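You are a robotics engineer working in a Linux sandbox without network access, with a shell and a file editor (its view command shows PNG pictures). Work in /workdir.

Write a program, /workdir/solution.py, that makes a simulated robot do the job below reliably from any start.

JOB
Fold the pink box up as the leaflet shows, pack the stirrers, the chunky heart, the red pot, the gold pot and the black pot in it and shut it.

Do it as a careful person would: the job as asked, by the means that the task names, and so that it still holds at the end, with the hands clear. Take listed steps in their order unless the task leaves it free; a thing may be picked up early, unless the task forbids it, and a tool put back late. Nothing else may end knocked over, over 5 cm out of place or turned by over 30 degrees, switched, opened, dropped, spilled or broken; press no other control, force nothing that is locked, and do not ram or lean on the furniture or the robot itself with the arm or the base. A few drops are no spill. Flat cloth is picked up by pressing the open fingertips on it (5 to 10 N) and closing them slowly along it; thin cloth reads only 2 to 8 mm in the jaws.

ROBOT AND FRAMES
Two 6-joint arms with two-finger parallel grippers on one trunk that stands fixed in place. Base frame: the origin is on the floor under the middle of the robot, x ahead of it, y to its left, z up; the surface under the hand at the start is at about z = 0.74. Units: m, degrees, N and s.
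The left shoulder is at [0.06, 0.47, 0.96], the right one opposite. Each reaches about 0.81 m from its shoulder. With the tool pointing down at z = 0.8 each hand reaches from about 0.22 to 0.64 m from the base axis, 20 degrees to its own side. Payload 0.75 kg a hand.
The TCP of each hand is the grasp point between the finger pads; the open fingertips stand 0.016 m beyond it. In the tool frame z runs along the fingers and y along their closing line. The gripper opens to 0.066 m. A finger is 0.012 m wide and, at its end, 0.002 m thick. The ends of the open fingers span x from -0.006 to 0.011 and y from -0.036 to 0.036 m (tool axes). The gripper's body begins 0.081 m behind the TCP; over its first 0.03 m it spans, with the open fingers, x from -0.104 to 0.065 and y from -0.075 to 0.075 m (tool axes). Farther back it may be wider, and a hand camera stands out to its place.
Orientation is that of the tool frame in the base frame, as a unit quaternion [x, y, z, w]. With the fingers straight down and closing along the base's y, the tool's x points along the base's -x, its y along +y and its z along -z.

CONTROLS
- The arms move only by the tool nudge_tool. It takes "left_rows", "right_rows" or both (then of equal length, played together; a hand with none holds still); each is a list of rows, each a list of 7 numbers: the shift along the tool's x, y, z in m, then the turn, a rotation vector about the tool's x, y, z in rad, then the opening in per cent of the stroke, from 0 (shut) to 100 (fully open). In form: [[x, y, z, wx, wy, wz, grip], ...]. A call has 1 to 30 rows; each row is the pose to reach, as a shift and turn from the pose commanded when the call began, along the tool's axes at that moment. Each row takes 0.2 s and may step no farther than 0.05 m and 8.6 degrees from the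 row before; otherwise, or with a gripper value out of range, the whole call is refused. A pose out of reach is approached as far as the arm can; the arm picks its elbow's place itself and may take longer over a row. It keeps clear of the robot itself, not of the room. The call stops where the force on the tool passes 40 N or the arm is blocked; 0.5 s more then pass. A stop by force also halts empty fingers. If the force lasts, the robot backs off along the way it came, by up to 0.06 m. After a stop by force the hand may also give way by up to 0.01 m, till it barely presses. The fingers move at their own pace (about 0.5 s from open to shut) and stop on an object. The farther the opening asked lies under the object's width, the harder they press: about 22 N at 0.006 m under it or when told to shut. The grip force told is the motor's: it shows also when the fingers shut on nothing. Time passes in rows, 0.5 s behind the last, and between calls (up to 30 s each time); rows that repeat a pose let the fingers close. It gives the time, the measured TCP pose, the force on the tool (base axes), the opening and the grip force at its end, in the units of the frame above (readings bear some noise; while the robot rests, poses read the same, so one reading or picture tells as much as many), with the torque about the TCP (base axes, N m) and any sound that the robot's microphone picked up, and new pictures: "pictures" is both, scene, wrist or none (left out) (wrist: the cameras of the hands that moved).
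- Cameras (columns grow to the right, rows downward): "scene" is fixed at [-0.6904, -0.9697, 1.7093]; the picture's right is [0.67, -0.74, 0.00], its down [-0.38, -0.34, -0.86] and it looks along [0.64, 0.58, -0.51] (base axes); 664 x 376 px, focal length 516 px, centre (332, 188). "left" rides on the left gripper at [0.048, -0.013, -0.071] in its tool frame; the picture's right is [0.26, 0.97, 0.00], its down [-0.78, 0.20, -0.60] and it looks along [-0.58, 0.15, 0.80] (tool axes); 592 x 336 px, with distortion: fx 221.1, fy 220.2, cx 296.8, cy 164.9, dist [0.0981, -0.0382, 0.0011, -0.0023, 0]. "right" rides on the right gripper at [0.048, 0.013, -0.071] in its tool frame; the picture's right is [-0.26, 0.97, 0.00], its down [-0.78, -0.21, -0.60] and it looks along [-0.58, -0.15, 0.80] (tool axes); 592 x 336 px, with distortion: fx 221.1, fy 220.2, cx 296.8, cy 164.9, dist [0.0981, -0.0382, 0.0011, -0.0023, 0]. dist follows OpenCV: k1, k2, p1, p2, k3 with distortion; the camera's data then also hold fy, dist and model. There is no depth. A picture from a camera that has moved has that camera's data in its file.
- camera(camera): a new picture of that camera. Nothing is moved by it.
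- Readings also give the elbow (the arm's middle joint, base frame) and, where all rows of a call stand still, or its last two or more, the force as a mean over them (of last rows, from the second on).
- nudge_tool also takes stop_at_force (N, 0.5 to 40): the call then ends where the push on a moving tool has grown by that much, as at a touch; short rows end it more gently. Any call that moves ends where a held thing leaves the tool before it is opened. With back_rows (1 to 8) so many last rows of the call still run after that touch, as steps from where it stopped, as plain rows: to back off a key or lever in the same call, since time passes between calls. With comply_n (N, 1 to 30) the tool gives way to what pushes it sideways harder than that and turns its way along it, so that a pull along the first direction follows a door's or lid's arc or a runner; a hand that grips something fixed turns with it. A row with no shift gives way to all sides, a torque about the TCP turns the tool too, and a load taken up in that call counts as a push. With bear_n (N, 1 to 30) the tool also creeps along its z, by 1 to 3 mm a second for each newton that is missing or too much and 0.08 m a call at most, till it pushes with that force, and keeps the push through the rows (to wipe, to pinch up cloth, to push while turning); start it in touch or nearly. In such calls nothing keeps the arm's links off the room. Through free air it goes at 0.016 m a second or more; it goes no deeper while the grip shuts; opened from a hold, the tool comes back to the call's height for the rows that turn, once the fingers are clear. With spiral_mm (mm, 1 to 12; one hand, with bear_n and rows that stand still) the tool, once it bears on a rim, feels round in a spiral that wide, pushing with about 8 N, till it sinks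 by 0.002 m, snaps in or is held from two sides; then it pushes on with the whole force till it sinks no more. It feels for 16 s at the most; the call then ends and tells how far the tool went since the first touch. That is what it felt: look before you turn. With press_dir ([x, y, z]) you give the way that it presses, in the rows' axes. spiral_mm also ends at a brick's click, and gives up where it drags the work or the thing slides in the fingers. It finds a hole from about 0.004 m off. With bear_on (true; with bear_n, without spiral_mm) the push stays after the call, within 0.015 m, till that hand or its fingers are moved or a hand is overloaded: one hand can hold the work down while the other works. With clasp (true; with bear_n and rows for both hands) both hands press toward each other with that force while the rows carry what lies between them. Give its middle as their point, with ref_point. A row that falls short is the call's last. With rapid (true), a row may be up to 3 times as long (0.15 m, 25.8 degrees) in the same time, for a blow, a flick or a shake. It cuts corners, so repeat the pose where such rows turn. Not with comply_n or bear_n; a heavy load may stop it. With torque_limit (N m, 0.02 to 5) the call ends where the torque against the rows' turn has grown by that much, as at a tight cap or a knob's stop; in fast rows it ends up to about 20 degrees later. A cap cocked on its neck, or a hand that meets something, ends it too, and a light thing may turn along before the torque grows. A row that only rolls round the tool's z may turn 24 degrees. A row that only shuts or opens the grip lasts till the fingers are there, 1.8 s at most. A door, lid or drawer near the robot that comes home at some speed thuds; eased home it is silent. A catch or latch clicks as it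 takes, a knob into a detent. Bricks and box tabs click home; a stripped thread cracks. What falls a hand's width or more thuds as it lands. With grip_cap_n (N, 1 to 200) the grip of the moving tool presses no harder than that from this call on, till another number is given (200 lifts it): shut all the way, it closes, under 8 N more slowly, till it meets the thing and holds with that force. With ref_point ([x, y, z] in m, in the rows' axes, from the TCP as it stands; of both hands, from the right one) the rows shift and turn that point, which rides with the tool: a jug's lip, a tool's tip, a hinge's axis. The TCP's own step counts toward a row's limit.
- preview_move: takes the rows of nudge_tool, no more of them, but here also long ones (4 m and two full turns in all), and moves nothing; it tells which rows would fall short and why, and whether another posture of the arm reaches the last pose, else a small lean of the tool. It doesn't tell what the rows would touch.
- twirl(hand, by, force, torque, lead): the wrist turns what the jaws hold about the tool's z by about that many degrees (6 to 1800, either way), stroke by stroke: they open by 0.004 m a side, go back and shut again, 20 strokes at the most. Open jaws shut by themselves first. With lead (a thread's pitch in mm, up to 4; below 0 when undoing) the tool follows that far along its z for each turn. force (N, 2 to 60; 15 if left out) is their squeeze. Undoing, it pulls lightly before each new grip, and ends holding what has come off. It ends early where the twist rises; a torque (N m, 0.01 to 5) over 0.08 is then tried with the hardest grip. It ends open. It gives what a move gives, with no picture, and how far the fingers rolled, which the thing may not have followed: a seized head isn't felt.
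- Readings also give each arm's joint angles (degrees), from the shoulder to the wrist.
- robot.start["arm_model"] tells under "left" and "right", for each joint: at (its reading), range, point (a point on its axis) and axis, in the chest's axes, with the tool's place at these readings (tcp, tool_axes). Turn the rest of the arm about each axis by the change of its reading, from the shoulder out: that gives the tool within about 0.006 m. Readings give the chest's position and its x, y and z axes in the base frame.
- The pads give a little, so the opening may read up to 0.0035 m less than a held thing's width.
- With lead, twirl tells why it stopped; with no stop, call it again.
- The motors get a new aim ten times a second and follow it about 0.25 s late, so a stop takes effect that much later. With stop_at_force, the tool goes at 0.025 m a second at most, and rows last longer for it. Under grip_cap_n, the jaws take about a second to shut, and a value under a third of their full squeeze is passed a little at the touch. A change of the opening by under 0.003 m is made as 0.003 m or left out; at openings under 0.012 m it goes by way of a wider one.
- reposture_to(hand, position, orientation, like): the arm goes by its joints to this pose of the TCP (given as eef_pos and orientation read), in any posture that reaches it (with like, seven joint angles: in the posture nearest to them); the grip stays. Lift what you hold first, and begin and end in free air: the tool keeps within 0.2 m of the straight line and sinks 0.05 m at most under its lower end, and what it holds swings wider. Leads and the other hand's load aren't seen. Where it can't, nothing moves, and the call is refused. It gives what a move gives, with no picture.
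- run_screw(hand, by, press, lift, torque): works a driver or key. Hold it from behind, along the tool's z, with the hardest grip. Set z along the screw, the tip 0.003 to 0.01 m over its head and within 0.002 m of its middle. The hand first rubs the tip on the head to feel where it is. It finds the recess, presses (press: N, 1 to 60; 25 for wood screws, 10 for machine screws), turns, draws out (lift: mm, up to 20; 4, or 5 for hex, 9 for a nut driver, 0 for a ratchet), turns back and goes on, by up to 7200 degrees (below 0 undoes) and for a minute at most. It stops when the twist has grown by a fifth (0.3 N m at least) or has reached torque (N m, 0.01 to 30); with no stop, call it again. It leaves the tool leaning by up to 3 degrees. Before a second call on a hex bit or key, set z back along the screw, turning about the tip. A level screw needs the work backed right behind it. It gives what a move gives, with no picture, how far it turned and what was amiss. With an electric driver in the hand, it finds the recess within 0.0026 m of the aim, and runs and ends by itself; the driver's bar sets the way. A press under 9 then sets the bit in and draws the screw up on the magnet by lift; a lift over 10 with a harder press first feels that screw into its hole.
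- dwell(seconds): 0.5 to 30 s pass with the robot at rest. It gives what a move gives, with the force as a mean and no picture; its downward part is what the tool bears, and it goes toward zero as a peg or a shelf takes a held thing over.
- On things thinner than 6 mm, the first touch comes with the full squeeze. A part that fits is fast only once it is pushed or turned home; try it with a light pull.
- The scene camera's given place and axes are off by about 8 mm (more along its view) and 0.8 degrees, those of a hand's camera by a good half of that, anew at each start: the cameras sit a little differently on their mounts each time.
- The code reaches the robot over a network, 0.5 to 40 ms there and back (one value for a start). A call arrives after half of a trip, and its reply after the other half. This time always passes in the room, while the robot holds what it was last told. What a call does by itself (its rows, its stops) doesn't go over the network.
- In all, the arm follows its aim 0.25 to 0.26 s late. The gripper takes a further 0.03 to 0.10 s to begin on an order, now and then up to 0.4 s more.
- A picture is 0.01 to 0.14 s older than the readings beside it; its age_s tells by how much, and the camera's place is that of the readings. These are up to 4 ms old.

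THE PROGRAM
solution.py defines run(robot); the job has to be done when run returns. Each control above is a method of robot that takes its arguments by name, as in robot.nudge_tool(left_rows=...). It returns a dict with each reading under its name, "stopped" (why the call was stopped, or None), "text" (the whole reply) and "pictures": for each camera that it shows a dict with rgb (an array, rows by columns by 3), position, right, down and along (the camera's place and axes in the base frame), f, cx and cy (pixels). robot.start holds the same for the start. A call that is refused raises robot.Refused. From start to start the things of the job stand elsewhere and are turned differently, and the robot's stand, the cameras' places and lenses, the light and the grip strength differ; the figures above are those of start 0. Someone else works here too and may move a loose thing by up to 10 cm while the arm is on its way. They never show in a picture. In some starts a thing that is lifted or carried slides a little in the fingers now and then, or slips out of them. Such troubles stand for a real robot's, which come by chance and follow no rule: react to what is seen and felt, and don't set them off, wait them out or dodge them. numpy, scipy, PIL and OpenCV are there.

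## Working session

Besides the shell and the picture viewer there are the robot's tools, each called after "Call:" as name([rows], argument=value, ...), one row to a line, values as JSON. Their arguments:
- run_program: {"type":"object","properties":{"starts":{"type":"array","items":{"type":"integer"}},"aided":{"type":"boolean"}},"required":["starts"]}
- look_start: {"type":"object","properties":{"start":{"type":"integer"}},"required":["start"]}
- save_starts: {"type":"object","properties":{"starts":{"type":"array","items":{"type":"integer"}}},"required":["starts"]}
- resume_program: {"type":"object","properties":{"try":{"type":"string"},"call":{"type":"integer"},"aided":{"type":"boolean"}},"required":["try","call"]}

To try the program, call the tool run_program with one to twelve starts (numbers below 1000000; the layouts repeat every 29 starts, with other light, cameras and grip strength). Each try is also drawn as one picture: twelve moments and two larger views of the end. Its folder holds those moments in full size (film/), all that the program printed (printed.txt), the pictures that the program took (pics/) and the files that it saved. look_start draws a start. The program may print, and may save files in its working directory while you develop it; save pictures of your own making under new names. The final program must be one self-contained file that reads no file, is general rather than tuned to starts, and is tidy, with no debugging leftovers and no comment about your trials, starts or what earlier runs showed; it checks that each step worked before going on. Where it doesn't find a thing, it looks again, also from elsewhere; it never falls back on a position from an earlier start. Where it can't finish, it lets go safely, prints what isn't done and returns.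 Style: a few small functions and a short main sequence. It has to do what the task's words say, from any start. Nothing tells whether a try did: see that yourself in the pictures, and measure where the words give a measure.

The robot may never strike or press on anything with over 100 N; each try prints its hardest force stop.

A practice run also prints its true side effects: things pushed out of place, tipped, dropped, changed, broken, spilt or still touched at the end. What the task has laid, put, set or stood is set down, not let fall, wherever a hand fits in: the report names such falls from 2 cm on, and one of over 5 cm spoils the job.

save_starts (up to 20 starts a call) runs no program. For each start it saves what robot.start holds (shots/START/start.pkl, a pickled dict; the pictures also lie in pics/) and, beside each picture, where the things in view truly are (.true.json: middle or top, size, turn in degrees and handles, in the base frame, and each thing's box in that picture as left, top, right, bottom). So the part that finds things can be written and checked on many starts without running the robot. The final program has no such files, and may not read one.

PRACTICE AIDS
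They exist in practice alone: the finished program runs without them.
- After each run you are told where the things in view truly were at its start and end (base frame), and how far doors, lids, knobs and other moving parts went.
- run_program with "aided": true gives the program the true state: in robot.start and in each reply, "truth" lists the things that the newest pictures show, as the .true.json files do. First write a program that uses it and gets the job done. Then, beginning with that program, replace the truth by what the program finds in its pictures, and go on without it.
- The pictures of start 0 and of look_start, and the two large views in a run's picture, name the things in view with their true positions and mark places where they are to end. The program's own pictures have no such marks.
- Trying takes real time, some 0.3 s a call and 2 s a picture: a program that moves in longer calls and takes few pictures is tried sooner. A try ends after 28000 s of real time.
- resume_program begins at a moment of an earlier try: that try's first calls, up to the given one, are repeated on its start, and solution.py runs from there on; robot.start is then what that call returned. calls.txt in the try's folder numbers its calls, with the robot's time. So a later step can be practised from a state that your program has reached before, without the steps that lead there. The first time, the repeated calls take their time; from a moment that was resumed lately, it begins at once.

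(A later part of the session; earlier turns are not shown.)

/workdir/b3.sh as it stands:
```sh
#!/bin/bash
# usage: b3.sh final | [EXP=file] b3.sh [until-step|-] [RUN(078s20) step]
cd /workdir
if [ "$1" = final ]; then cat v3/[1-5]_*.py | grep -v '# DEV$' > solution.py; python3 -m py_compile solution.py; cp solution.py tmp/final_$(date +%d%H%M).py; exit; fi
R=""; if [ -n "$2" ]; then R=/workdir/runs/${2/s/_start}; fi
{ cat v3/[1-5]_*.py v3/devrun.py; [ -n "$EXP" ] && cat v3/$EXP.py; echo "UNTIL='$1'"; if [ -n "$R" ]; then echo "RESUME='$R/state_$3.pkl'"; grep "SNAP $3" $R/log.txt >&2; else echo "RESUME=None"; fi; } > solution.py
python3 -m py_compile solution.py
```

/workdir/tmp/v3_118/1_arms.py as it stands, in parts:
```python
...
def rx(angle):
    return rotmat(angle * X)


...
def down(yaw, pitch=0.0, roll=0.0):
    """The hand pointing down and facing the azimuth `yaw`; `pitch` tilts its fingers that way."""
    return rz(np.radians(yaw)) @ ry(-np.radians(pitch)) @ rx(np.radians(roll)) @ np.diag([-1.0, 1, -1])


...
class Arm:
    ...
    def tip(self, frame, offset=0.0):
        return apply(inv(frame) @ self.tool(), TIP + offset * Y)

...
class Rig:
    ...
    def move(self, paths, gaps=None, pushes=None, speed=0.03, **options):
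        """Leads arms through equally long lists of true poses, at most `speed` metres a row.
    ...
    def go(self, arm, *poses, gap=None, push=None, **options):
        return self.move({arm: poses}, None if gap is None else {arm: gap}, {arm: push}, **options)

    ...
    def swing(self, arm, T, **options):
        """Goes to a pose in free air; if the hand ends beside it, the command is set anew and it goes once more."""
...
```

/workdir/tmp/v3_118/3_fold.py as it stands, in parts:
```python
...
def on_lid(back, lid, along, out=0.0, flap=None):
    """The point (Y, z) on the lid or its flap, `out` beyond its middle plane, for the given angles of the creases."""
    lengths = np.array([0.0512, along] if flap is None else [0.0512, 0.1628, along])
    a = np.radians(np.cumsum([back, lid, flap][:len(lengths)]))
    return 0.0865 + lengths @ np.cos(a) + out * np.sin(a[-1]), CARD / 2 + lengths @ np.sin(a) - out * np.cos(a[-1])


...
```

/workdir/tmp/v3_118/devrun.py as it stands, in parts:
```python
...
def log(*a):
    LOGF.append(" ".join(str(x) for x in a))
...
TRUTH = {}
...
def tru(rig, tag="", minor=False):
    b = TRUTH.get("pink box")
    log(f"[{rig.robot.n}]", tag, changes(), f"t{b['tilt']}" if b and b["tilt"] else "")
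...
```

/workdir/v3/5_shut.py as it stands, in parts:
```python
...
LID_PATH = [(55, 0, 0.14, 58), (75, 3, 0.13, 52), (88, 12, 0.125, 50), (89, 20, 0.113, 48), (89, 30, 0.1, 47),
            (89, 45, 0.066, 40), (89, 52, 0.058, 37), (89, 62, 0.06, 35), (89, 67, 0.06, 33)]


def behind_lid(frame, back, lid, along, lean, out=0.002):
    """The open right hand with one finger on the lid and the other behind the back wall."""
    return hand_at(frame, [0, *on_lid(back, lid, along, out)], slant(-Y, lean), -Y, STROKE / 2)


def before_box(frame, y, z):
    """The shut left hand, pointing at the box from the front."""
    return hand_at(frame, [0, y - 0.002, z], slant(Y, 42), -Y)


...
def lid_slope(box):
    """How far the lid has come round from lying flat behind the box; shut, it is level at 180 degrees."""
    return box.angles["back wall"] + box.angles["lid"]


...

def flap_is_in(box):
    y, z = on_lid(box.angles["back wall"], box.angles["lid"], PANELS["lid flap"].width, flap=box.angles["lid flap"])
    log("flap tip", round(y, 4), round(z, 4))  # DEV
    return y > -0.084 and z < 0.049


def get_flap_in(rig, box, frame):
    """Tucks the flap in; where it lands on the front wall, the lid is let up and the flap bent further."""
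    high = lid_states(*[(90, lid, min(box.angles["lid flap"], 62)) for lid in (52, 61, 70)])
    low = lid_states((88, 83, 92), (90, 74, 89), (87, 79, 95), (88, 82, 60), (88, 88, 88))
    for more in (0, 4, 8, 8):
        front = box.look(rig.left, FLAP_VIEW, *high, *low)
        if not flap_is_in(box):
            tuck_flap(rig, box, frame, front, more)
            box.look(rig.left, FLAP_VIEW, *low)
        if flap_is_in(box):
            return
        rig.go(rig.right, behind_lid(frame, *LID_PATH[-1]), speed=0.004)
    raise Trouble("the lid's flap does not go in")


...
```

```bash
cd /workdir; for d in runs/117_* runs/119_*; do echo -n "$(basename $d) "; sed -n '/SNAP shut_lid/,$p' $d/log.txt | grep -A1 "lid down" | grep -v '^--' | head -2 | cut -c1-120 | tr '\n' ' ' | sed 's/LBE:[0-9\/]* //'; echo; done; grep -n "lid flap\|lid wing\|def on_lid" -A0 v3/2_see.py v3/3_fold.py | head -30; sed -n '/^def on_lid/,/^$/p' v3/*.py
```

```text
117_start67 [713]    lid down [-0.0021 -0.0717  0.0599] BW=86 L=81 LF=99  [717] #94l 0.79 [373 -70 180] [ 0 -4  0] BW:87/87 LF:95/92 L:82/83 
117_start68 [773]    lid down [-0.0014 -0.0721  0.0592] BW=87 L=82 LF=102  [777] #101l 0.78 [375 -71 179] [-2  1  0] BW:87/87 LF:95/92 L:83/83 
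117_start69 [754]    lid down [-0.0021 -0.0715  0.0597] BW=87 L=82 LF=103  [758] #95l 0.77 [373 -68 180] [-1  2  1] BW:88/87 LF:95/92 L:82/83 
117_start70 [780]    lid down [-0.0013 -0.0729  0.0595] BW=87 L=83 LF=101  [784] #102l 0.80 [373 -69 179] [-4  0  0] BW:88/87 LF:95/92 L:84/85 
117_start71 [746]    lid down [-0.0026 -0.0714  0.0618] BW=87 L=83 LF=92  [750] #103l 0.75 [375 -67 180] [ 1 -4  0] BW:88/87 LF:95/92 L:82/83 
117_start72 [770]    lid down [-0.0019 -0.0714  0.0595] L=81 LF=107  [774] #98l 0.65 [374 -68 180] [ 5 -6 -1] BW:87/87 LF:93/92 L:82/82 
117_start73 [707]    lid down [-0.0009 -0.0701  0.0595] BW=88 L=78 LF=104  [711] #93l 0.72 [377 -72 181] [ 2 -1  1] BW:89/87 LF:96/93 L:79/80 
117_start74 [749]    lid down [-0.003  -0.0716  0.0599] L=82 LF=101  [753] #97l 0.70 [375 -71 180] [0 1 0] BW:87/87 LF:95/92 L:82/83 
117_start75 [794]    lid down [-0.0038 -0.073   0.06  ] BW=87 L=82 LF=102  [798] #98l 0.79 [373 -71 180] [ 9 -1  0] BW:87/87 LF:94/92 L:83/84 
117_start76 [708]    lid down [-0.0011 -0.0706  0.0594] L=80 LF=104  [712] #92l 0.72 [372 -63 180] [-2 -4 -1] BW:87/86 LF:96/92 L:81/82 
119_start196 [773]    lid down [-0.0026 -0.0717  0.0601] BW=87 L=80 LF=104  [777] #101l 0.72 [375 -69 180] [ 1 -1  0] BW:87/87 LF:93/92 L:82/82 
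119_start197 [782]    lid down [-0.0002 -0.0715  0.0596] BW=87 L=83 LF=97  [786] #103l 0.72 [373 -67 180] [-4  5  1] BW:88/87 LF:95/92 L:82/83 
119_start198 [720]    lid down [-0.0014 -0.0743  0.0557] BW=87 L=86 LF=96  [724] #91l 0.73 [375 -68 180] [1 1 0] BW:87/87 LF:96/91 L:87/86 
119_start199 [759]    lid down [-0.0021 -0.0708  0.0602] BW=87 L=82 LF=104  [763] #101l 0.75 [373 -69 180] [ 1 -3  0] BW:87/87 LF:95/92 L:83/83 
119_start200 [710]    lid down [-0.0025 -0.0723  0.061 ] BW=87 L=84 LF=92  [714] #92l 0.81 [376 -67 180] [0 2 1] BW:87/87 LF:95/92 L:83/84 
119_start201 [746]    lid down [-0.0007 -0.0711  0.06  ] BW=88 L=80 LF=102  [750] #99l 0.78 [367 -68 180] [-7  2  0] BW:89/88 LF:98/93 L:80/81 
119_start202 [750]    lid down [-0.0064 -0.0755  0.0619] L=74 LF=91  [754] #95l 0.75 [376 -76 180] [-9 -3  0] BW:91/90 LF:58/56 L:79/80 
119_start203 [743]    lid down [-0.0012 -0.0704  0.0602] BW=87 L=79 LF=106  [747] #94l 0.77 [373 -68 181] [-1 -3 -1] BW:88/87 LF:95/93 L:79/80 
119_start204 [753]    lid down [-0.0012 -0.0711  0.06  ] BW=86 L=81 LF=98  [757] #98l 0.75 [375 -70 180] [-1 -2  0] BW:87/87 LF:95/92 L:81/82 
119_start205 [751]    lid down [ 0.0006 -0.0707  0.0598] BW=87 L=80 LF=102  [755] #95l 0.76 [376 -66 181] [-6  6  1] BW:88/86 LF:92/92 L:80/82 
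119_start206 [741]    lid down [-0.0048 -0.0733  0.0629] L=75 LF=96  [745] #96l 0.74 [379 -65 179] [ 5 -1  0] BW:91/90 LF:96/95 L:74/75 
119_start207 [772]    lid down [-0.0031 -0.072   0.0594] BW=88 L=82 LF=104  [776] #101l 0.69 [376 -73 180] [ 7 -8 -1] BW:87/87 LF:94/92 L:83/84 
v3/2_see.py:24:              "lid flap": ("lid", mirrored([(87.7, 300.5), (75.6, 344.1)]))}
--
v3/2_see.py:26:        panels[f"{side} lid wing"] = ("lid", [(s * x, y) for x, y in wing])
--
v3/2_see.py:471:                "right lid wing": above(0.05, 0.29, 0.12), "left lid wing": above(-0.03, 0.29, 0.12),
v3/2_see.py:472:                "lid flap": above(0.08, 0.28, 0.12), "wall top": above(0.09, -0.08, 0.14, -Y)}
--
v3/3_fold.py:5:           "right lid wing": [(0.0924, 0.22)], "left lid wing": [(-0.0924, 0.24)],
v3/3_fold.py:6:           "lid flap": [(0, 0.3005)], "wall top": [(0, -0.1444)]}
--
v3/3_fold.py:380:def on_lid(back, lid, along, out=0.0, flap=None):
--
v3/3_fold.py:411:        flap = box.angles.get("lid flap", 0)
v3/3_fold.py:412:        box.look(rig.right, LID_VIEW, *[{"back wall": back, "lid flap": flap} for back in range(0, 50, 7)])
--
v3/3_fold.py:416:        crease(rig, box, "lid flap", 20, 44)
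--
v3/3_fold.py:418:        lift_lid(rig, box.look(rig.right, CREASE_VIEWS["lid flap"]))
--
v3/3_fold.py:428:    crease(rig, box, "left lid wing", 87, 152)
--
v3/3_fold.py:430:    crease(rig, box, "right lid wing", 87, 152)
v3/3_fold.py:431:    crease(rig, box, "lid flap", 50, 103)
--
v3/3_fold.py:433:    for name in ("left lid wing", "right lid wing"):
def on_lid(back, lid, along, out=0.0, flap=None):
    """The point (Y, z) on the lid or its flap, `out` beyond its middle plane, for the given angles of the creases."""
    lengths = np.array([0.0512, along] if flap is None else [0.0512, 0.1628, along])
    a = np.radians(np.cumsum([back, lid, flap][:len(lengths)]))
    return 0.0865 + lengths @ np.cos(a) + out * np.sin(a[-1]), CARD / 2 + lengths @ np.sin(a) - out * np.cos(a[-1])
```

```bash
cd /workdir && grep -n "def tru" -A22 v3/devrun.py | head -50; grep -n "def move" -A62 v3/1_arms.py
```

```text
33:def tru(rig, tag="", minor=False):
34-    b = TRUTH.get("pink box")
35-    log(f"[{rig.robot.n}]", tag, changes(), f"t{b['tilt']}" if b and b["tilt"] else "")
36-MIDS = {"pink box": (0, 0), "right side": (122.2, 0), "left side": (-122.2, 0), "front wall": (0, -112), "back wall": (0, 112), "lid": (0, 219), "inner wall": (0, -169), "wall top": (0, -141),
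37-        "right front ear": (122.9, -113), "left front ear": (-122.9, -113), "right back ear": (122.9, 113), "left back ear": (-122.9, 113)}
38:def true_box(rig):
39-    t = {x["name"].replace("pink box ", ""): x for x in rig.robot.last.get("truth") or []}
40-    b = t.get("pink box") or TRUTH.get("pink box")
41-    if b is None: return None
42-    ks = [k for k in MIDS if k in t and abs(t[k]["centre"][2] - 0.7412) < 0.002]
43-    if len(ks) < 3 or "lid" not in ks: return flat(*b["centre"][:2], np.radians(b["yaw"]))
44-    A = np.array([MIDS[k] for k in ks]) / 1e3; B = np.array([t[k]["centre"][:2] for k in ks])
45-    a, bb = (A - A.mean(0)) @ [1, 1j], (B - B.mean(0)) @ [1, 1j]
46-    yaw = np.angle((bb * a.conj()).sum())
47-    return flat(*(B.mean(0) - rz(yaw)[:2, :2] @ A.mean(0)), yaw)
48-SHOTS, SWINGS = [], []
49-def keep(rig, v, tag, **more):
50-    SHOTS.append(dict(tag=tag, n=rig.robot.n, pic=v.pic, cam=v.camera(), truth=dict(TRUTH), box=true_box(rig), tools=[(a.tool(), a.gap) for a in rig.arms], hand=v.arm.hand if v.arm else "scene", **more))
51-def note(box, view, fit, guesses):
52-    rig = box.rig
53-    keep(rig, view, "box", place=box.place, angles=dict(box.angles), guesses=guesses)
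54-    T = true_box(rig)
55-    e = "" if T is None else ((planar(fit.place) - planar(T)) * [1e3, 1e3, 57.3]).round().astype(int)
56-    bad = " ".join(f"{short(k)}:{a:.0f}/{TRUTH[k]['now']:.0f}" if k in TRUTH else f"{short(k)}:{a:.0f}" for k, a in fit.angles.items() if guesses and k in guesses[0] or k in TRUTH and abs(a - TRUTH[k]["now"]) > 6)
57-    changes()
58-    log(f"[{rig.robot.n}] #{len(SHOTS) - 1}{view.arm.hand[0] if view.arm else 's'} {fit.share:.2f}", (planar(fit.place) * [1e3, 1e3, 57.3]).round().astype(int), e, bad)
59-def noted(rig, view, thing, seen):
60-    keep(rig, view, "thing " + thing.name)
374:    def move(self, paths, gaps=None, pushes=None, speed=0.03, **options):
375-        """Leads arms through equally long lists of true poses, at most `speed` metres a row.
376-
377-        An arm's opening is one value or one for each pose; its push grows evenly to the given force."""
378-        ways = {arm: [arm.aim, *path] for arm, path in paths.items()}
379-        marks = subdivide(ways.values(), min(speed, 0.034), min(0.115, 8 * speed))
380-        paths, plans = {arm: [blend(way[i], way[i + 1], t) for i, t in marks] for arm, way in ways.items()}, {}
381-        for arm, path in paths.items():
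382-            arm.must_reach(path)
383-        for arm, path in paths.items():
384-            gap = (gaps or {}).get(arm, arm.grip)
385-            openings = [arm.grip, *gap] if np.ndim(gap) else [gap] * len(ways[arm])
386-            openings = np.interp([i + t for i, t in marks], range(len(openings)), openings)
387-            plans[arm] = list(zip(arm.commands(path, (pushes or {}).get(arm)), openings))
388-        return self.send(plans, **options)
389-
390-    def go(self, arm, *poses, gap=None, push=None, **options):
391-        return self.move({arm: poses}, None if gap is None else {arm: gap}, {arm: push}, **options)
392-
393-    def insist(self, arm, *poses, rows=1, **options):
394-        """Goes through poses, or stays at one for some rows, also if card that slides in the fingers ends the call."""
395-        for _ in range(5):
396-            self.go(arm, *poses * rows, **options)
397-            if "left the tool" not in self.stopped:
398-                return
399-
400-    def swing(self, arm, T, **options):
401-        """Goes to a pose in free air; if the hand ends beside it, the command is set anew and it goes once more."""
402-        for _ in range(2):
403-            if not arm.in_step:
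404-                self.hold(arm)
405-            self.go(arm, *arm.way_to(T), **options)
406-            SWINGS.append((self.robot.n, arm.hand, *apart(arm.tool(), T)))  # DEV
407-            if apart(arm.tool(), T)[0] < 0.006:
408-                return
409-            log("OFF", self.robot.n, arm.hand, (arm.tool() - T)[:3, 3])  # DEV
410-            arm.in_step = False
411-
412-    def press(self, arm, force):
413-        self.go(arm, arm.aim, arm.aim, push=force)
414-
415-    def park(self, arm):
416-        """Takes a hand up and aside."""
417-        if apart(arm.aim, PARK[arm.hand])[0] > 0.05:
418-            if arm.aim[2, 3] < TABLE + 0.12:
419-                self.go(arm, arm.within_reach(raised(arm.aim, TABLE + 0.13 - arm.aim[2, 3])), push=0 * Z)
420-            self.swing(arm, PARK[arm.hand])
421-
422-
```

```bash
cd /workdir && cat > v3/xtuck.py <<'EOF'
def tiplog(rig, tag, front):
    b, l, f = [TRUTH[k]['now'] for k in ('back wall', 'lid', 'lid flap')]
    tru(rig, "")
    b, l, f = [TRUTH[k]['now'] for k in ('back wall', 'lid', 'lid flap')]
    log(f"      {tag} finger {rig.left.tip(front)} BW {b:.1f} L {l:.1f} LF {f:.1f} edge {np.round(on_lid(b, l, 0, flap=f), 4)} tip {np.round(on_lid(b, l, 0.0436, flap=f), 4)} wt {TRUTH['wall top']['centre']}")

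STAGES = [(63, 103, 0.033, 67, 33), (66, 113, 0.034, 69, 32), (70, 115, 0.034, 73, 30), (75, 115, 0.031, 78, 28), (80, 111, 0.024, 84, 26)]
def tuck_flap(rig, box, frame, front, more):
    def at(lid, flap, along, out=0.0012):
        return before_box(front, *on_lid(90, max(lid, start), along, out, flap))

    def push(lid, flap, force):
        return force * front[:3, :3] @ rx(np.radians(90 + lid + flap))[:, 2]

    left, right = rig.arms
    start, rest = lid_slope(box) - 90, box.angles["lid flap"]
    rig.swing(left, at(start, rest, 0.032, 0.04), gap=0)
    rig.go(left, at(start, rest, 0.032, 0.013))
    rig.go(left, *[at(start + 1, flap, 0.032) for flap in np.linspace(rest, 85, 4)], speed=0.004, push=push(start, 85, 3))
    tiplog(rig, "pushed", front)
    for lid, flap, along, rl, lean in STAGES:
        rig.move({left: [at(lid, flap + more, along)], right: [behind_lid(frame, 89, rl, 0.06, lean)]}, pushes={left: push(80, 100, 5)}, speed=0.005)
        tiplog(rig, f"stage {lid} {flap} cmd {np.round(on_lid(90, lid, along, 0.0012, flap), 4)}", front)
    rig.go(left, before_box(front, -0.1, 0.07), push=0 * Z, speed=0.01)
    rig.go(left, before_box(front, -0.14, 0.11))
EOF
grep -n "def changes" -A14 v3/devrun.py; EXP=xtuck ./b3.sh - 119s202 shut_lid
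```

```text
26:def changes():
27-    out = []
28-    for k, x in sorted(TRUTH.items()):
29-        if "now" in x and abs(x["now"] - LAST.get(k, 0)) > 2.5:
30-            LAST[k] = x["now"]; out.append(f"{short(k)}={x['now']:.0f}")
31-    return " ".join(out)
32-def planar(T): return np.array([T[0, 3], T[1, 3], np.arctan2(T[1, 0], T[0, 0]) % (2 * np.pi)])
33-def tru(rig, tag="", minor=False):
34-    b = TRUTH.get("pink box")
35-    log(f"[{rig.robot.n}]", tag, changes(), f"t{b['tilt']}" if b and b["tilt"] else "")
36-MIDS = {"pink box": (0, 0), "right side": (122.2, 0), "left side": (-122.2, 0), "front wall": (0, -112), "back wall": (0, 112), "lid": (0, 219), "inner wall": (0, -169), "wall top": (0, -141),
37-        "right front ear": (122.9, -113), "left front ear": (-122.9, -113), "right back ear": (122.9, 113), "left back ear": (-122.9, 113)}
38-def true_box(rig):
39-    t = {x["name"].replace("pink box ", ""): x for x in rig.robot.last.get("truth") or []}
40-    b = t.get("pink box") or TRUTH.get("pink box")== SNAP shut_lid 731
```

Call:
resume_program(try="119_start202", call=731, aided=true)

```text
start 202: the program ran to its end; ended at 1490 s after 41 calls; force stops 0; side effects: none; picture: runs/122_start202/film.png
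truly, at the start (base frame, m): pink box middle [0.439, -0.119, 0.741], turned -170.0 degrees; stirrers middle [0.624, 0.24, 0.748], turned -56.0 degrees; pink box inside top [0.439, -0.121, 0.743], turned -170.0 degrees; chunky heart middle [0.537, 0.171, 0.749], turned 75.0 degrees; red pot middle [0.303, 0.234, 0.755], turned -9.0 degrees; gold pot middle [0.391, 0.181, 0.755], turned -136.0 degrees; black pot middle [0.487, 0.267, 0.755], turned -178.0 degrees; pink box right front ear middle [0.3, -0.029, 0.741], turned to -0.0 degrees (shut 90.0, open 0.0); pink box right side middle [0.318, -0.14, 0.741], turned to 0.0 degrees (shut 90.0, open 0.0); pink box inner wall middle [0.41, 0.048, 0.741], turned to -0.0 degrees (shut 90.0, open 0.0); pink box wall top middle [0.415, 0.02, 0.741], turned to -0.0 degrees (shut 90.0, open 0.0); pink box front wall middle [0.42, -0.009, 0.741], turned to -0.0 degrees (shut 90.0, open 0.0); pink box right back ear middle [0.337, -0.25, 0.741], turned to 0.0 degrees (shut 90.0, open 0.0); pink box left front ear middle [0.54, 0.012, 0.741], turned to -0.0 degrees (shut 90.0, open 0.0); pink box back wall middle [0.457, -0.23, 0.741], turned to -0.0 degrees (shut 90.0, open 0.0); pink box left side middle [0.559, -0.099, 0.741], turned to 0.0 degrees (shut 90.0, open 0.0)
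truly, at the end (base frame, m): pink box back wall middle [0.383, -0.158, 0.767], turned to 87.7 degrees (shut 90.0, open 0.0); pink box lid middle [0.383, -0.077, 0.789], turned to 94.6 degrees (shut 90.0, open 0.0); pink box right lid wing middle [0.292, -0.075, 0.769], turned to 94.2 degrees (shut 90.0, open 0.0); pink box wall top middle [0.383, 0.014, 0.792], turned to 90.9 degrees (shut 90.0, open 0.0); pink box right side middle [0.286, -0.07, 0.767], turned to 89.7 degrees (shut 90.0, open 0.0); pink box front wall middle [0.383, 0.017, 0.767], turned to 89.4 degrees (shut 90.0, open 0.0); pink box inner wall middle [0.383, 0.01, 0.767], turned to 88.3 degrees (shut 90.0, open 0.0); pink box left side middle [0.479, -0.07, 0.767], turned to 89.7 degrees (shut 90.0, open 0.0)
truly, parts that move: pink box right front ear turns from 90 (shut) to 0 (open) degrees: -0 at the start, -0 to 89.6 on the way, 89.6 at the end; pink box right side turns from 90 (shut) to 0 (open) degrees: 0 at the start, 0 to 89.7 on the way, 89.7 at the end; pink box inner wall turns from 90 (shut) to 0 (open) degrees: -0 at the start, -0 to 88.3 on the way, 88.3 at the end; pink box wall top turns from 90 (shut) to 0 (open) degrees: -0 at the start, -0 to 93.3 on the way, 90.9 at the end; pink box front wall turns from 90 (shut) to 0 (open) degrees: -0 at the start, -0 to 89.5 on the way, 89.4 at the end; pink box right back ear turns from 90 (shut) to 0 (open) degrees: 0 at the start, 0 to 90 on the way, 89.5 at the end; pink box left front ear turns from 90 (shut) to 0 (open) degrees: -0 at the start, -0 to -0 on the way, -0 at the end; pink box back wall turns from 90 (shut) to 0 (open) degrees: -0 at the start, -0 to 90.5 on the way, 87.7 at the end
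ended
```

```bash
cd /workdir; d=$(ls -d runs/* | tail -1); echo $d; grep -v '^\[[0-9]*\]  *[A-Z]*=\|^\[[0-9]*\] *$' $d/log.txt | cut -c1-220
```

```text
runs/122_start202
== SNAP shut_lid 733
[735] #0r 0.83 [373 -72 180] [-9  1  0] BW:33/34 L:1/-1
[737] #1l 0.82 [374 -75 180] [-8 -2  0] 
[748] #2l 0.77 [374 -73 180] [-8 -4  0] LBE:83/90 BW:89/90 LF:56/56 L:63/62
flap tip -0.0958 0.1062
      pushed finger [-0.0011 -0.0799  0.0979] BW 85.4 L 69.4 LF 76.7 edge [-0.0567  0.1217] tip [-0.0838  0.0875] wt [0.382, 0.015, 0.792]
      stage 63 103 cmd [-0.0677  0.0947] finger [-0.0036 -0.0699  0.0971] BW 84.7 L 70.2 LF 95.6 edge [-0.0562  0.1213] tip [-0.0708  0.0802] wt [0.382, 0.015, 0.792]
      stage 66 113 cmd [-0.064   0.0847] finger [-0.0043 -0.0657  0.0885] BW 84.9 L 71.0 LF 106.7 edge [-0.0576  0.1188] tip [-0.0632  0.0755] wt [0.383, 0.013, 0.792]
      stage 70 115 cmd [-0.0647  0.0742] finger [-0.0043 -0.065   0.0778] BW 85.4 L 73.8 LF 111.8 edge [-0.0616  0.1101] tip [-0.0608  0.0666] wt [0.383, 0.013, 0.792]
      stage 75 115 cmd [-0.0666  0.0639] finger [-0.0014 -0.0672  0.0665] BW 85.9 L 77.2 LF 111.4 edge [-0.0656  0.0997] tip [-0.0622  0.0562] wt [0.382, 0.013, 0.792]
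      stage 80 111 cmd [-0.0704  0.057 ] finger [ 0.0001 -0.0711  0.0591] BW 86.7 L 81.0 LF 107.8 edge [-0.0696  0.0871] tip [-0.0654  0.0437] wt [0.383, 0.013, 0.792]
[760] #3l 0.78 [374 -74 180] [-9 -3  0] LBE:83/89 BW:87/87 LF:93/92 L:83/83
flap tip -0.0769 0.0385
[764]    lid pressed [ 0.0017 -0.066   0.0482] L=94 LF=85 
[770] #4l 0.79 [374 -74 180] [-9 -4  0] LBE:83/90 BW:88/88 LF:85/85 L:95/95
== SNAP end 772
real 46 cpu 6
```

```bash
cd /workdir && python3 - <<'EOF'
import re
p='v3/5_shut.py'
s=open(p).read()
a=s.index('def tuck_flap'); b=s.index('def flap_is_in')
new='''def tuck_flap(rig, box, frame, front, more):
    """The left hand pushes the flap round till it hangs behind the front wall, and then both hands bring the lid down."""
    def at(lid, flap, along, out=0.0012):
        return before_box(front, *on_lid(90, max(lid, start), along, out, flap))

    def push(lid, flap, force):
        return force * front[:3, :3] @ rx(np.radians(90 + lid + flap))[:, 2]

    left, right = rig.arms
    start, rest = lid_slope(box) - 90, box.angles["lid flap"]
    lead = np.clip(65 - start, 2, 7)
    rig.swing(left, at(start, rest, 0.032, 0.04), gap=0)
    rig.go(left, at(start, rest, 0.032, 0.013))
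    rig.go(left, *[at(start + 1, flap, 0.032) for flap in np.linspace(rest, 85, 4)], speed=0.004, push=push(start, 85, 3))
    for lid, flap, along, lean in TUCK_PATH:
        rig.move({left: [at(lid, flap + more, along)], right: [behind_lid(frame, 89, max(lid + lead, 67), 0.06, lean)]},
                 pushes={left: push(80, 100, 5)}, speed=0.005)
        tiplog(rig, f"stage {lid}", front)  # DEV
    rig.go(left, before_box(front, -0.1, 0.07), push=0 * Z, speed=0.01)
    rig.go(left, before_box(front, -0.14, 0.11))


'''
s=s[:a]+new+s[b:]
s=s.replace('''(89, 62, 0.06, 35), (89, 67, 0.06, 33)]
''','''(89, 62, 0.06, 35), (89, 67, 0.06, 33)]
# the lid's and the flap's angle, how far down the flap the left hand pushes, and the right hand's lean
TUCK_PATH = [(62, 103, 0.032, 33), (66, 112, 0.032, 32), (70, 114, 0.032, 30), (75, 114, 0.03, 28), (81, 110, 0.023, 26)]
''')
s=s.replace("for more in (0, 4, 8, 8):","for more in (0, 4, 8):")
open(p,'w').write(s)
d=open('v3/devrun.py').read()
if 'def tiplog' not in d:
    d=d.replace('MIDS = {','''def tiplog(rig, tag, front):
    if 'lid flap' not in TRUTH: return
    b, l, f = [TRUTH[k]['now'] for k in ('back wall', 'lid', 'lid flap')]
    log(f"      {tag} finger {rig.left.tip(front)} BW {b:.1f} L {l:.1f} LF {f:.1f} edge {np.round(on_lid(b, l, 0, flap=f), 4)} tip {np.round(on_lid(b, l, 0.0436, flap=f), 4)}")
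MIDS = {''',1)
    open('v3/devrun.py','w').write(d)
EOF
./b3.sh - 119s206 shut_lid
```

```text
== SNAP shut_lid 722
```

Call:
resume_program(try="119_start206", call=722, aided=true)

```text
start 206: the program ran to its end; ended at 1494 s after 41 calls; force stops 0; side effects: none; picture: runs/123_start206/film.png
truly, at the start (base frame, m): pink box middle [0.4, -0.047, 0.741], turned 162.0 degrees; stirrers middle [0.488, 0.292, 0.748], turned -86.0 degrees; pink box inside top [0.4, -0.048, 0.743], turned 162.0 degrees; chunky heart middle [0.306, 0.36, 0.749], turned -64.0 degrees; red pot middle [0.431, 0.301, 0.755], turned -57.0 degrees; gold pot middle [0.351, 0.206, 0.755], turned 49.0 degrees; black pot middle [0.558, 0.278, 0.755], turned 60.0 degrees; pink box right side middle [0.284, -0.01, 0.741], turned to 0.0 degrees (shut 90.0, open 0.0); pink box right front ear middle [0.318, 0.097, 0.741], turned to -0.0 degrees (shut 90.0, open 0.0); pink box right back ear middle [0.25, -0.116, 0.741], turned to 0.0 degrees (shut 90.0, open 0.0); pink box front wall middle [0.434, 0.06, 0.741], turned to -0.0 degrees (shut 90.0, open 0.0); pink box back wall middle [0.366, -0.154, 0.741], turned to -0.0 degrees (shut 90.0, open 0.0); pink box wall top middle [0.443, 0.088, 0.741], turned to -0.0 degrees (shut 90.0, open 0.0); pink box inner wall middle [0.451, 0.115, 0.741], turned to -0.0 degrees (shut 90.0, open 0.0); pink box right lid wing middle [0.226, -0.225, 0.741], turned to 0.0 degrees (shut 90.0, open 0.0); pink box left side middle [0.517, -0.084, 0.741], turned to 0.0 degrees (shut 90.0, open 0.0)
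truly, at the end (base frame, m): pink box back wall middle [0.371, -0.15, 0.767], turned to 87.7 degrees (shut 90.0, open 0.0); pink box lid middle [0.372, -0.07, 0.789], turned to 94.6 degrees (shut 90.0, open 0.0); pink box wall top middle [0.373, 0.021, 0.793], turned to 88.8 degrees (shut 90.0, open 0.0); pink box right lid wing middle [0.281, -0.066, 0.769], turned to 92.8 degrees (shut 90.0, open 0.0); pink box right side middle [0.276, -0.061, 0.767], turned to 89.7 degrees (shut 90.0, open 0.0); pink box front wall middle [0.373, 0.024, 0.767], turned to 89.4 degrees (shut 90.0, open 0.0); pink box inner wall middle [0.373, 0.017, 0.768], turned to 90.6 degrees (shut 90.0, open 0.0); pink box left side middle [0.469, -0.064, 0.767], turned to 89.7 degrees (shut 90.0, open 0.0)
truly, parts that move: pink box right side turns from 90 (shut) to 0 (open) degrees: 0 at the start, 0 to 89.7 on the way, 89.7 at the end; pink box right front ear turns from 90 (shut) to 0 (open) degrees: -0 at the start, -0 to 89.6 on the way, 89.6 at the end; pink box right back ear turns from 90 (shut) to 0 (open) degrees: 0 at the start, 0 to 90 on the way, 89.5 at the end; pink box front wall turns from 90 (shut) to 0 (open) degrees: -0 at the start, -0 to 89.4 on the way, 89.4 at the end; pink box back wall turns from 90 (shut) to 0 (open) degrees: -0 at the start, -0 to 90.5 on the way, 87.7 at the end; pink box wall top turns from 90 (shut) to 0 (open) degrees: -0 at the start, -0 to 91.5 on the way, 88.8 at the end; pink box inner wall turns from 90 (shut) to 0 (open) degrees: -0 at the start, -0 to 90.6 on the way, 90.6 at the end; pink box right lid wing turns from 90 (shut) to 0 (open) degrees: 0 at the start, 0 to 93.4 on the way, 92.8 at the end
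ended
```

```bash
cd /workdir; d=$(ls -d runs/* | tail -1); echo $d; grep -v '^\[[0-9]*\]  *[A-Z]*=\|^\[[0-9]*\] *$' $d/log.txt | cut -c1-220
```

```text
runs/123_start206
== SNAP shut_lid 724
[726] #0r 0.82 [375 -69 180] [ 3 -5  0] BW:35/34 L:-1/-1
[728] #1l 0.83 [375 -67 180] [ 3 -3  0] 
[739] #2l 0.76 [376 -64 180] [ 4 -2  0] LBE:83/90 BW:91/90 LF:53/52 L:61/61
flap tip -0.097 0.1114
      stage 62 finger [-0.0021 -0.0698  0.1002] BW 88.1 L 65.5 LF 92.7 edge [-0.0576  0.1249] tip [-0.0751  0.0849]
      stage 66 finger [-0.0051 -0.0659  0.0927] BW 85.0 L 71.9 LF 94.6 edge [-0.0588  0.1162] tip [-0.0726  0.0748]
      stage 70 finger [-0.0041 -0.067   0.0811] BW 85.5 L 74.7 LF 98.8 edge [-0.0627  0.1075] tip [-0.071   0.0647]
      stage 75 finger [-0.0029 -0.0678  0.0695] BW 86.1 L 78.5 LF 101.3 edge [-0.067   0.0956] tip [-0.0701  0.0521]
      stage 81 finger [-0.0018 -0.0716  0.0591] BW 86.7 L 82.7 LF 96.3 edge [-0.0706  0.0824] tip [-0.0738  0.0389]
[751] #3l 0.76 [377 -65 179] [ 5 -1  0] LBE:83/89 BW:88/87 LF:94/92 L:83/84
flap tip -0.0759 0.0366
[755]    lid pressed [ 0.002  -0.0653  0.0488] L=95 LF=85 
[761] #4l 0.80 [377 -65 179] [ 5 -3  0] LBE:83/90 BW:87/88 LF:92/85 L:93/95
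== SNAP end 763
real 52 cpu 8
```

```bash
cd /workdir && cat > v3/xweak.py <<'EOF'
_tuck, _n = tuck_flap, []
def tuck_flap(rig, box, frame, front, more):
    _n.append(1)
    _tuck(rig, box, frame, front, -21 if len(_n) == 1 else more)
EOF
EXP=xweak ./b3.sh - 119s206 shut_lid
```

```text
== SNAP shut_lid 722
```

Call:
resume_program(try="119_start206", call=722, aided=true)

```text
start 206: the program ran to its end; ended at 1515 s after 56 calls; force stops 0; side effects: none; picture: runs/124_start206/film.png
truly, at the start (base frame, m): pink box middle [0.4, -0.047, 0.741], turned 162.0 degrees; stirrers middle [0.488, 0.292, 0.748], turned -86.0 degrees; pink box inside top [0.4, -0.048, 0.743], turned 162.0 degrees; chunky heart middle [0.306, 0.36, 0.749], turned -64.0 degrees; red pot middle [0.431, 0.301, 0.755], turned -57.0 degrees; gold pot middle [0.351, 0.206, 0.755], turned 49.0 degrees; black pot middle [0.558, 0.278, 0.755], turned 60.0 degrees; pink box right side middle [0.284, -0.01, 0.741], turned to 0.0 degrees (shut 90.0, open 0.0); pink box right front ear middle [0.318, 0.097, 0.741], turned to -0.0 degrees (shut 90.0, open 0.0); pink box right back ear middle [0.25, -0.116, 0.741], turned to 0.0 degrees (shut 90.0, open 0.0); pink box front wall middle [0.434, 0.06, 0.741], turned to -0.0 degrees (shut 90.0, open 0.0); pink box back wall middle [0.366, -0.154, 0.741], turned to -0.0 degrees (shut 90.0, open 0.0); pink box wall top middle [0.443, 0.088, 0.741], turned to -0.0 degrees (shut 90.0, open 0.0); pink box inner wall middle [0.451, 0.115, 0.741], turned to -0.0 degrees (shut 90.0, open 0.0); pink box right lid wing middle [0.226, -0.225, 0.741], turned to 0.0 degrees (shut 90.0, open 0.0); pink box left side middle [0.517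, -0.084, 0.741], turned to 0.0 degrees (shut 90.0, open 0.0)
truly, at the end (base frame, m): pink box middle [0.371, -0.062, 0.741], turned 180.0 degrees; pink box back wall middle [0.371, -0.15, 0.767], turned to 87.7 degrees (shut 90.0, open 0.0); pink box lid middle [0.371, -0.069, 0.789], turned to 94.6 degrees (shut 90.0, open 0.0); pink box wall top middle [0.371, 0.021, 0.793], turned to 89.7 degrees (shut 90.0, open 0.0); pink box right lid wing middle [0.28, -0.066, 0.769], turned to 92.8 degrees (shut 90.0, open 0.0); pink box right side middle [0.275, -0.062, 0.767], turned to 89.7 degrees (shut 90.0, open 0.0); pink box front wall middle [0.371, 0.025, 0.767], turned to 89.5 degrees (shut 90.0, open 0.0); pink box inner wall middle [0.371, 0.018, 0.767], turned to 90.8 degrees (shut 90.0, open 0.0); pink box left side middle [0.468, -0.062, 0.767], turned to 89.7 degrees (shut 90.0, open 0.0)
truly, parts that move: pink box right side turns from 90 (shut) to 0 (open) degrees: 0 at the start, 0 to 89.7 on the way, 89.7 at the end; pink box right front ear turns from 90 (shut) to 0 (open) degrees: -0 at the start, -0 to 89.6 on the way, 89.6 at the end; pink box right back ear turns from 90 (shut) to 0 (open) degrees: 0 at the start, 0 to 90 on the way, 89.5 at the end; pink box front wall turns from 90 (shut) to 0 (open) degrees: -0 at the start, -0 to 89.5 on the way, 89.5 at the end; pink box back wall turns from 90 (shut) to 0 (open) degrees: -0 at the start, -0 to 90.5 on the way, 87.7 at the end; pink box wall top turns from 90 (shut) to 0 (open) degrees: -0 at the start, -0 to 91.5 on the way, 89.7 at the end; pink box inner wall turns from 90 (shut) to 0 (open) degrees: -0 at the start, -0 to 90.8 on the way, 90.8 at the end; pink box right lid wing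 turns from 90 (shut) to 0 (open) degrees: 0 at the start, 0 to 93.4 on the way, 92.8 at the end
ended
```

```bash
cd /workdir; d=$(ls -d runs/* | tail -1); echo $d; grep -v '^\[[0-9]*\]  *[A-Z]*=\|^\[[0-9]*\] *$' $d/log.txt | cut -c1-220
```

```text
runs/124_start206
== SNAP shut_lid 724
[726] #0r 0.82 [375 -69 180] [ 3 -5  0] BW:35/34 L:-1/-1
[728] #1l 0.83 [375 -67 180] [ 3 -3  0] 
[739] #2l 0.77 [376 -64 179] [ 4 -2  0] LBE:83/90 BW:91/90 LF:54/52 L:60/61
flap tip -0.0967 0.1128
      stage 62 finger [ 0.0002 -0.0787  0.1031] BW 88.5 L 64.4 LF 76.8 edge [-0.0571  0.1266] tip [-0.0853  0.0934]
      stage 66 finger [-0.0007 -0.0767  0.0935] BW 85.1 L 71.6 LF 78.1 edge [-0.0586  0.1167] tip [-0.0838  0.0811]
      stage 70 finger [-0.0004 -0.0767  0.0822] BW 85.5 L 74.6 LF 84.1 edge [-0.0626  0.1078] tip [-0.0815  0.0685]
      stage 75 finger [-0.0002 -0.0771  0.0718] BW 86.2 L 79.0 LF 81.1 edge [-0.0675  0.094 ] tip [-0.085   0.0541]
      stage 81 finger [-0.0021 -0.077   0.0718] BW 86.2 L 79.0 LF 81.2 edge [-0.0675  0.094 ] tip [-0.085  0.054]
[751] #3l 0.72 [376 -64 180] [3 0 0] LBE:83/90 BW:92/90 LF:88/53 L:78/80
flap tip -0.0848 0.0365
[754] #4l 0.76 [376 -63 180] [4 0 0] LBE:83/89 BW:88/87 LF:54/53 L:67/69
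flap tip -0.0977 0.099
      stage 62 finger [-0.0029 -0.0692  0.0919] BW 84.8 L 70.5 LF 91.0 edge [-0.0568  0.1203] tip [-0.0743  0.0804]
      stage 66 finger [-0.0052 -0.0645  0.0921] BW 85.1 L 72.5 LF 92.3 edge [-0.0596  0.1144] tip [-0.0746  0.0734]
      stage 70 finger [-0.0038 -0.0647  0.081 ] BW 85.7 L 75.9 LF 96.5 edge [-0.0641  0.1037] tip [-0.0731  0.0611]
      stage 75 finger [-0.0024 -0.0663  0.0691] BW 86.2 L 78.9 LF 97.8 edge [-0.0674  0.0942] tip [-0.0728  0.051 ]
      stage 81 finger [-0.0015 -0.0698  0.0598] BW 86.8 L 83.7 LF 91.9 edge [-0.0712  0.0793] tip [-0.077   0.0361]
[766] #5l 0.76 [375 -65 180] [ 4 -2  0] LBE:83/89 BW:88/87 LF:97/92 L:82/84
flap tip -0.0749 0.0359
[770]    lid pressed [ 0.0011 -0.066   0.0488] L=95 LF=84 
[776] #6l 0.80 [375 -64 180] [ 4 -2  0] LBE:83/90 BW:88/88 LF:92/84 L:92/95
== SNAP end 778
real 67 cpu 10
```

```bash
cd /workdir && sed -n 1,80p v3/dev.py; grep -n "def look" -B2 -A48 v3/2_see.py; grep -n "FLAP_VIEW =" v3/*.py
```

```text
import json,glob,sys,os,time,pickle
from PIL import Image
def load(names):
    for f in names.split(): exec(compile(open(f'/workdir/v3/{f}.py').read(),f,'exec'),globals())
load('1_arms 2_see 3_fold 4_pack 5_shut')
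np.set_printoptions(precision=4,suppress=True,linewidth=200)
log=print
def shots(run): return pickle.load(open(glob.glob(f'/workdir/runs/{run}_start*/shots.pkl')[0],'rb'))
def angles_of(s): return {k:v['now'] for k,v in s['truth'].items() if 'now' in v}
log=print; tru=note=noted=lambda *a,**k:None
class FakeArm:
    def __init__(s,shot):
        tool,s.gap=shot['tools'][shot['hand']=='right']; s.mount=inv(tool)@shot['cam']; s.error=np.zeros(15); s.q=None; s.balance=shot.get("balance",np.ones(3))
def view_of(s):
    v=View(s['pic'],None if s['hand']=='scene' else FakeArm(s)); v.camera=lambda: s['cam']; return v
def draw(v,T,angles,fit=None,k=1.5):
    Ts=frames(angles); o,p,al,ac=visible_edges(Ts,T[:3,3],1/v.pic['f']); P=placed(Ts[o],p); ok=v.shows(T,P)
    im=cv2.resize(v.pic['rgb'],None,fx=k,fy=k,interpolation=cv2.INTER_CUBIC)
    for a in v.pixels(T,P[ok]): cv2.circle(im,tuple(((a+.5)*k-.5).round().astype(int)),1,(0,0,255),-1)
    if fit:
        for a,c in zip(fit.match.found,fit.close): cv2.circle(im,tuple(((a+.5)*k-.5).round().astype(int)),1,(0,255,0) if c else (255,255,0),-1)
    return im[::-1,::-1] if v.arm else im
def save(ims,cols=2):
    h,w=max(i.shape[0] for i in ims),max(i.shape[1] for i in ims); M=np.zeros((h*((len(ims)+cols-1)//cols),w*min(cols,len(ims)),3),np.uint8)
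    for i,im in enumerate(ims): M[h*(i//cols):h*(i//cols)+im.shape[0],w*(i%cols):w*(i%cols)+im.shape[1]]=im
    Image.fromarray(M).save('/workdir/tmp/m.png')
def truth(s):
    allt={}
    for c in ['scene','left','right']:
        for t in json.load(open(f'/workdir/shots/{s}/pics/000_{c}.true.json'))['things']: allt[t['name']]=t
    return allt
def truebox(s):
    t=truth(s); b=t['pink box']
    a=np.array(t['pink box right side']['centre'])-np.array(t['pink box left side']['centre']) if 'pink box left side' in t and 'pink box right side' in t else None
    return flat(*b['centre'][:2],np.arctan2(a[1],a[0]) if a is not None else np.radians(b['yaw']))
def start(s): return pickle.load(open(f'/workdir/shots/{s}/start.pkl','rb'))
def planar(T): return np.array([T[0, 3], T[1, 3], np.arctan2(T[1, 0], T[0, 0]) % (2 * np.pi)])
def err(A,B): return ((planar(A)-planar(B))*[1e3,1e3,57.3]).round().astype(int)
def balls(hand,T,gap=0.0):
    b=[(0.004,s*(gap/2+0.002+0.2*d),0.016-d,0.005+0.22*d) for s in(-1,1) for d in np.arange(0,0.09,0.015)]
    b+=[(0,y,-0.1,0.022) for y in np.linspace(-0.055,0.055,6)]+[(x,y,-0.1,0.024) for x in(-0.04,-0.08) for y in (-0.012,0.012)]+[(0.05,0,-0.085,0.025)]
    b+=[(0,0,z,0.035) for z in(-0.13,-0.16,-0.2)]
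    b=np.array(b); P=np.c_[apply(T,b[:,:3]),b[:,3]]
    q=ik(hand,T)
    if q is None: return None
    e=SHOULDER[hand]+rz(SIGN[hand]*q[0])@ry(q[1]+UPPER_LEAN)[:,2]*UPPER; w=T[:3,3]-HAND*T[:3,2]
    return np.r_[P,[[*(w+(e-w)*t),0.035] for t in np.linspace(0,1,10)]]
def clear(TL,TR,gl=0.0,gr=0.0):
    a,b=balls('left',TL,gl),balls('right',TR,gr)
    if a is None or b is None: return np.nan
    return round(1e3*(np.linalg.norm(a[:,None,:3]-b[None,:,:3],axis=2)-a[:,None,3]-b[None,:,3]).min())
def Q(hand,T):
    q=ik(hand,T); return None if q is None else np.degrees(q).round()
def hist(run): return pickle.load(open(glob.glob(f'/workdir/runs/{run}_start*/hist.pkl')[0],'rb'))
def state(run,name):
    sys.modules['<run_path>']=sys.modules['__main__']
    return pickle.load(open(glob.glob(f'/workdir/runs/{run}_start*/state_{name}.pkl')[0],'rb'))
def trace(run,name,a,b,hand,names=(),off=0):
    n,rig,box,_=state(run,name); arm=rig.arms[hand=='right']
    for k,c,r in hist(run):
        if a<=k<=b and hand+'_orientation' in r:
            arm.note(r); t={x['name'].replace('pink box ',''):x for x in r.get('truth') or []}; B=t.get('pink box')
            print(k,c[:5],(arm.tip(box.place,off*arm.gap/2)*1e3).round(1),round(arm.gap*1e3,1),arm.squeeze,arm.force,B and (round(B['centre'][0]*1e3),round(B['centre'][1]*1e3),B['yaw'],B['tilt']),[round(t[x]['now']) for x in names if x in t])
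def hist(run):
    run=str(run); return pickle.load(open(glob.glob(f'/workdir/runs/{run.replace("s","_start") if "s" in run else run+"_start*"}/hist.pkl')[0],'rb'))
def rdir(run): return glob.glob(f'/workdir/runs/{run.replace("s","_start") if "s" in run else run+"_start*"}')[0]
def shots(run): return pickle.load(open(rdir(run)+'/shots.pkl','rb'))
def state(run,name):
    sys.modules['<run_path>']=sys.modules['__main__']
    return pickle.load(open(rdir(run)+f'/state_{name}.pkl','rb'))
433-        return [self.angles, rocked] if 20 < self.angles.get("back wall", 0) < 45 else [self.angles]
434-
435:    def look(self, arm, hand, *guesses):
436-        """Finds the box from a pose of the hand in its frame, with guesses for the creases that may have moved.
437-
438-        Gives the box's frame for this arm. Where the box is not where it was, it is sought, also from higher up."""
439-        for height in (0, 0, 0.1, 0, 0.18, 0):
440-            self.rig.swing(arm, arm.within_reach(raised(self.place @ hand, height)), gap=STROKE)
441-            view = self.rig.look(arm)
442-            fit = best_fit(view, [(self.place, self.angles)], guesses)
443-            if fit.share < 0.75:
444-                elsewhere = [(search(view, self.place, angles, 0.16)[1], angles) for angles in self.postures()]
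445-                fit = max(fit, best_fit(view, elsewhere, guesses), key=lambda fit: fit.score)
446-            note(self, view, fit, guesses)  # DEV
447-            if fit.share > 0.55:
448-                moved = apart(fit.place, self.place)[0]
449-                self.place, self.angles, self.view = fit.place, fit.angles, view
450-                if moved < 0.025 and not height:
451-                    return fit.frame
452-        raise Trouble("the box is not found")
453-
454-    def in_glare(self, name, angle):
455-        """Whether the last picture is burnt to white where a panel lies at an angle."""
456-        panel = self.place @ frames({**self.angles, name: angle})[list(PANELS).index(name)]
457-        pts = apply(panel, PANELS[name].points - 0.004 * PANELS[name].normals)
458-        return sample(self.view.white, self.view.pixels(self.view.camera(), pts)).mean() > 0.05
459-
460-
461-def either(name, angles):
462-    return [{name: angle} for angle in angles]
463-
464-
465-def above(x, y, height, closing=X, lean=0):
466-    """A pose in the box's frame from which a hand looks at it."""
467-    return hand_at(np.eye(4), [x, y, height], slant(Y, lean), closing)
468-
469-
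470-CREASE_VIEWS = {"right side": above(0.04, 0.15, 0.12), "left side": above(-0.04, 0.15, 0.12),
471-                "right lid wing": above(0.05, 0.29, 0.12), "left lid wing": above(-0.03, 0.29, 0.12),
472-                "lid flap": above(0.08, 0.28, 0.12), "wall top": above(0.09, -0.08, 0.14, -Y)}
473-TRAY_VIEW = above(0.05, 0.1, 0.15)
474-FRONT_VIEW = above(0.08, -0.14, 0.15, -Y, 25)
475-LID_VIEW = above(0.05, 0.27, 0.24, X, -5)
476-FLAP_VIEW = above(0.11, -0.15, 0.1, -Y, 45)
477-
478-
v3/2_see.py:476:FLAP_VIEW = above(0.11, -0.15, 0.1, -Y, 45)
```

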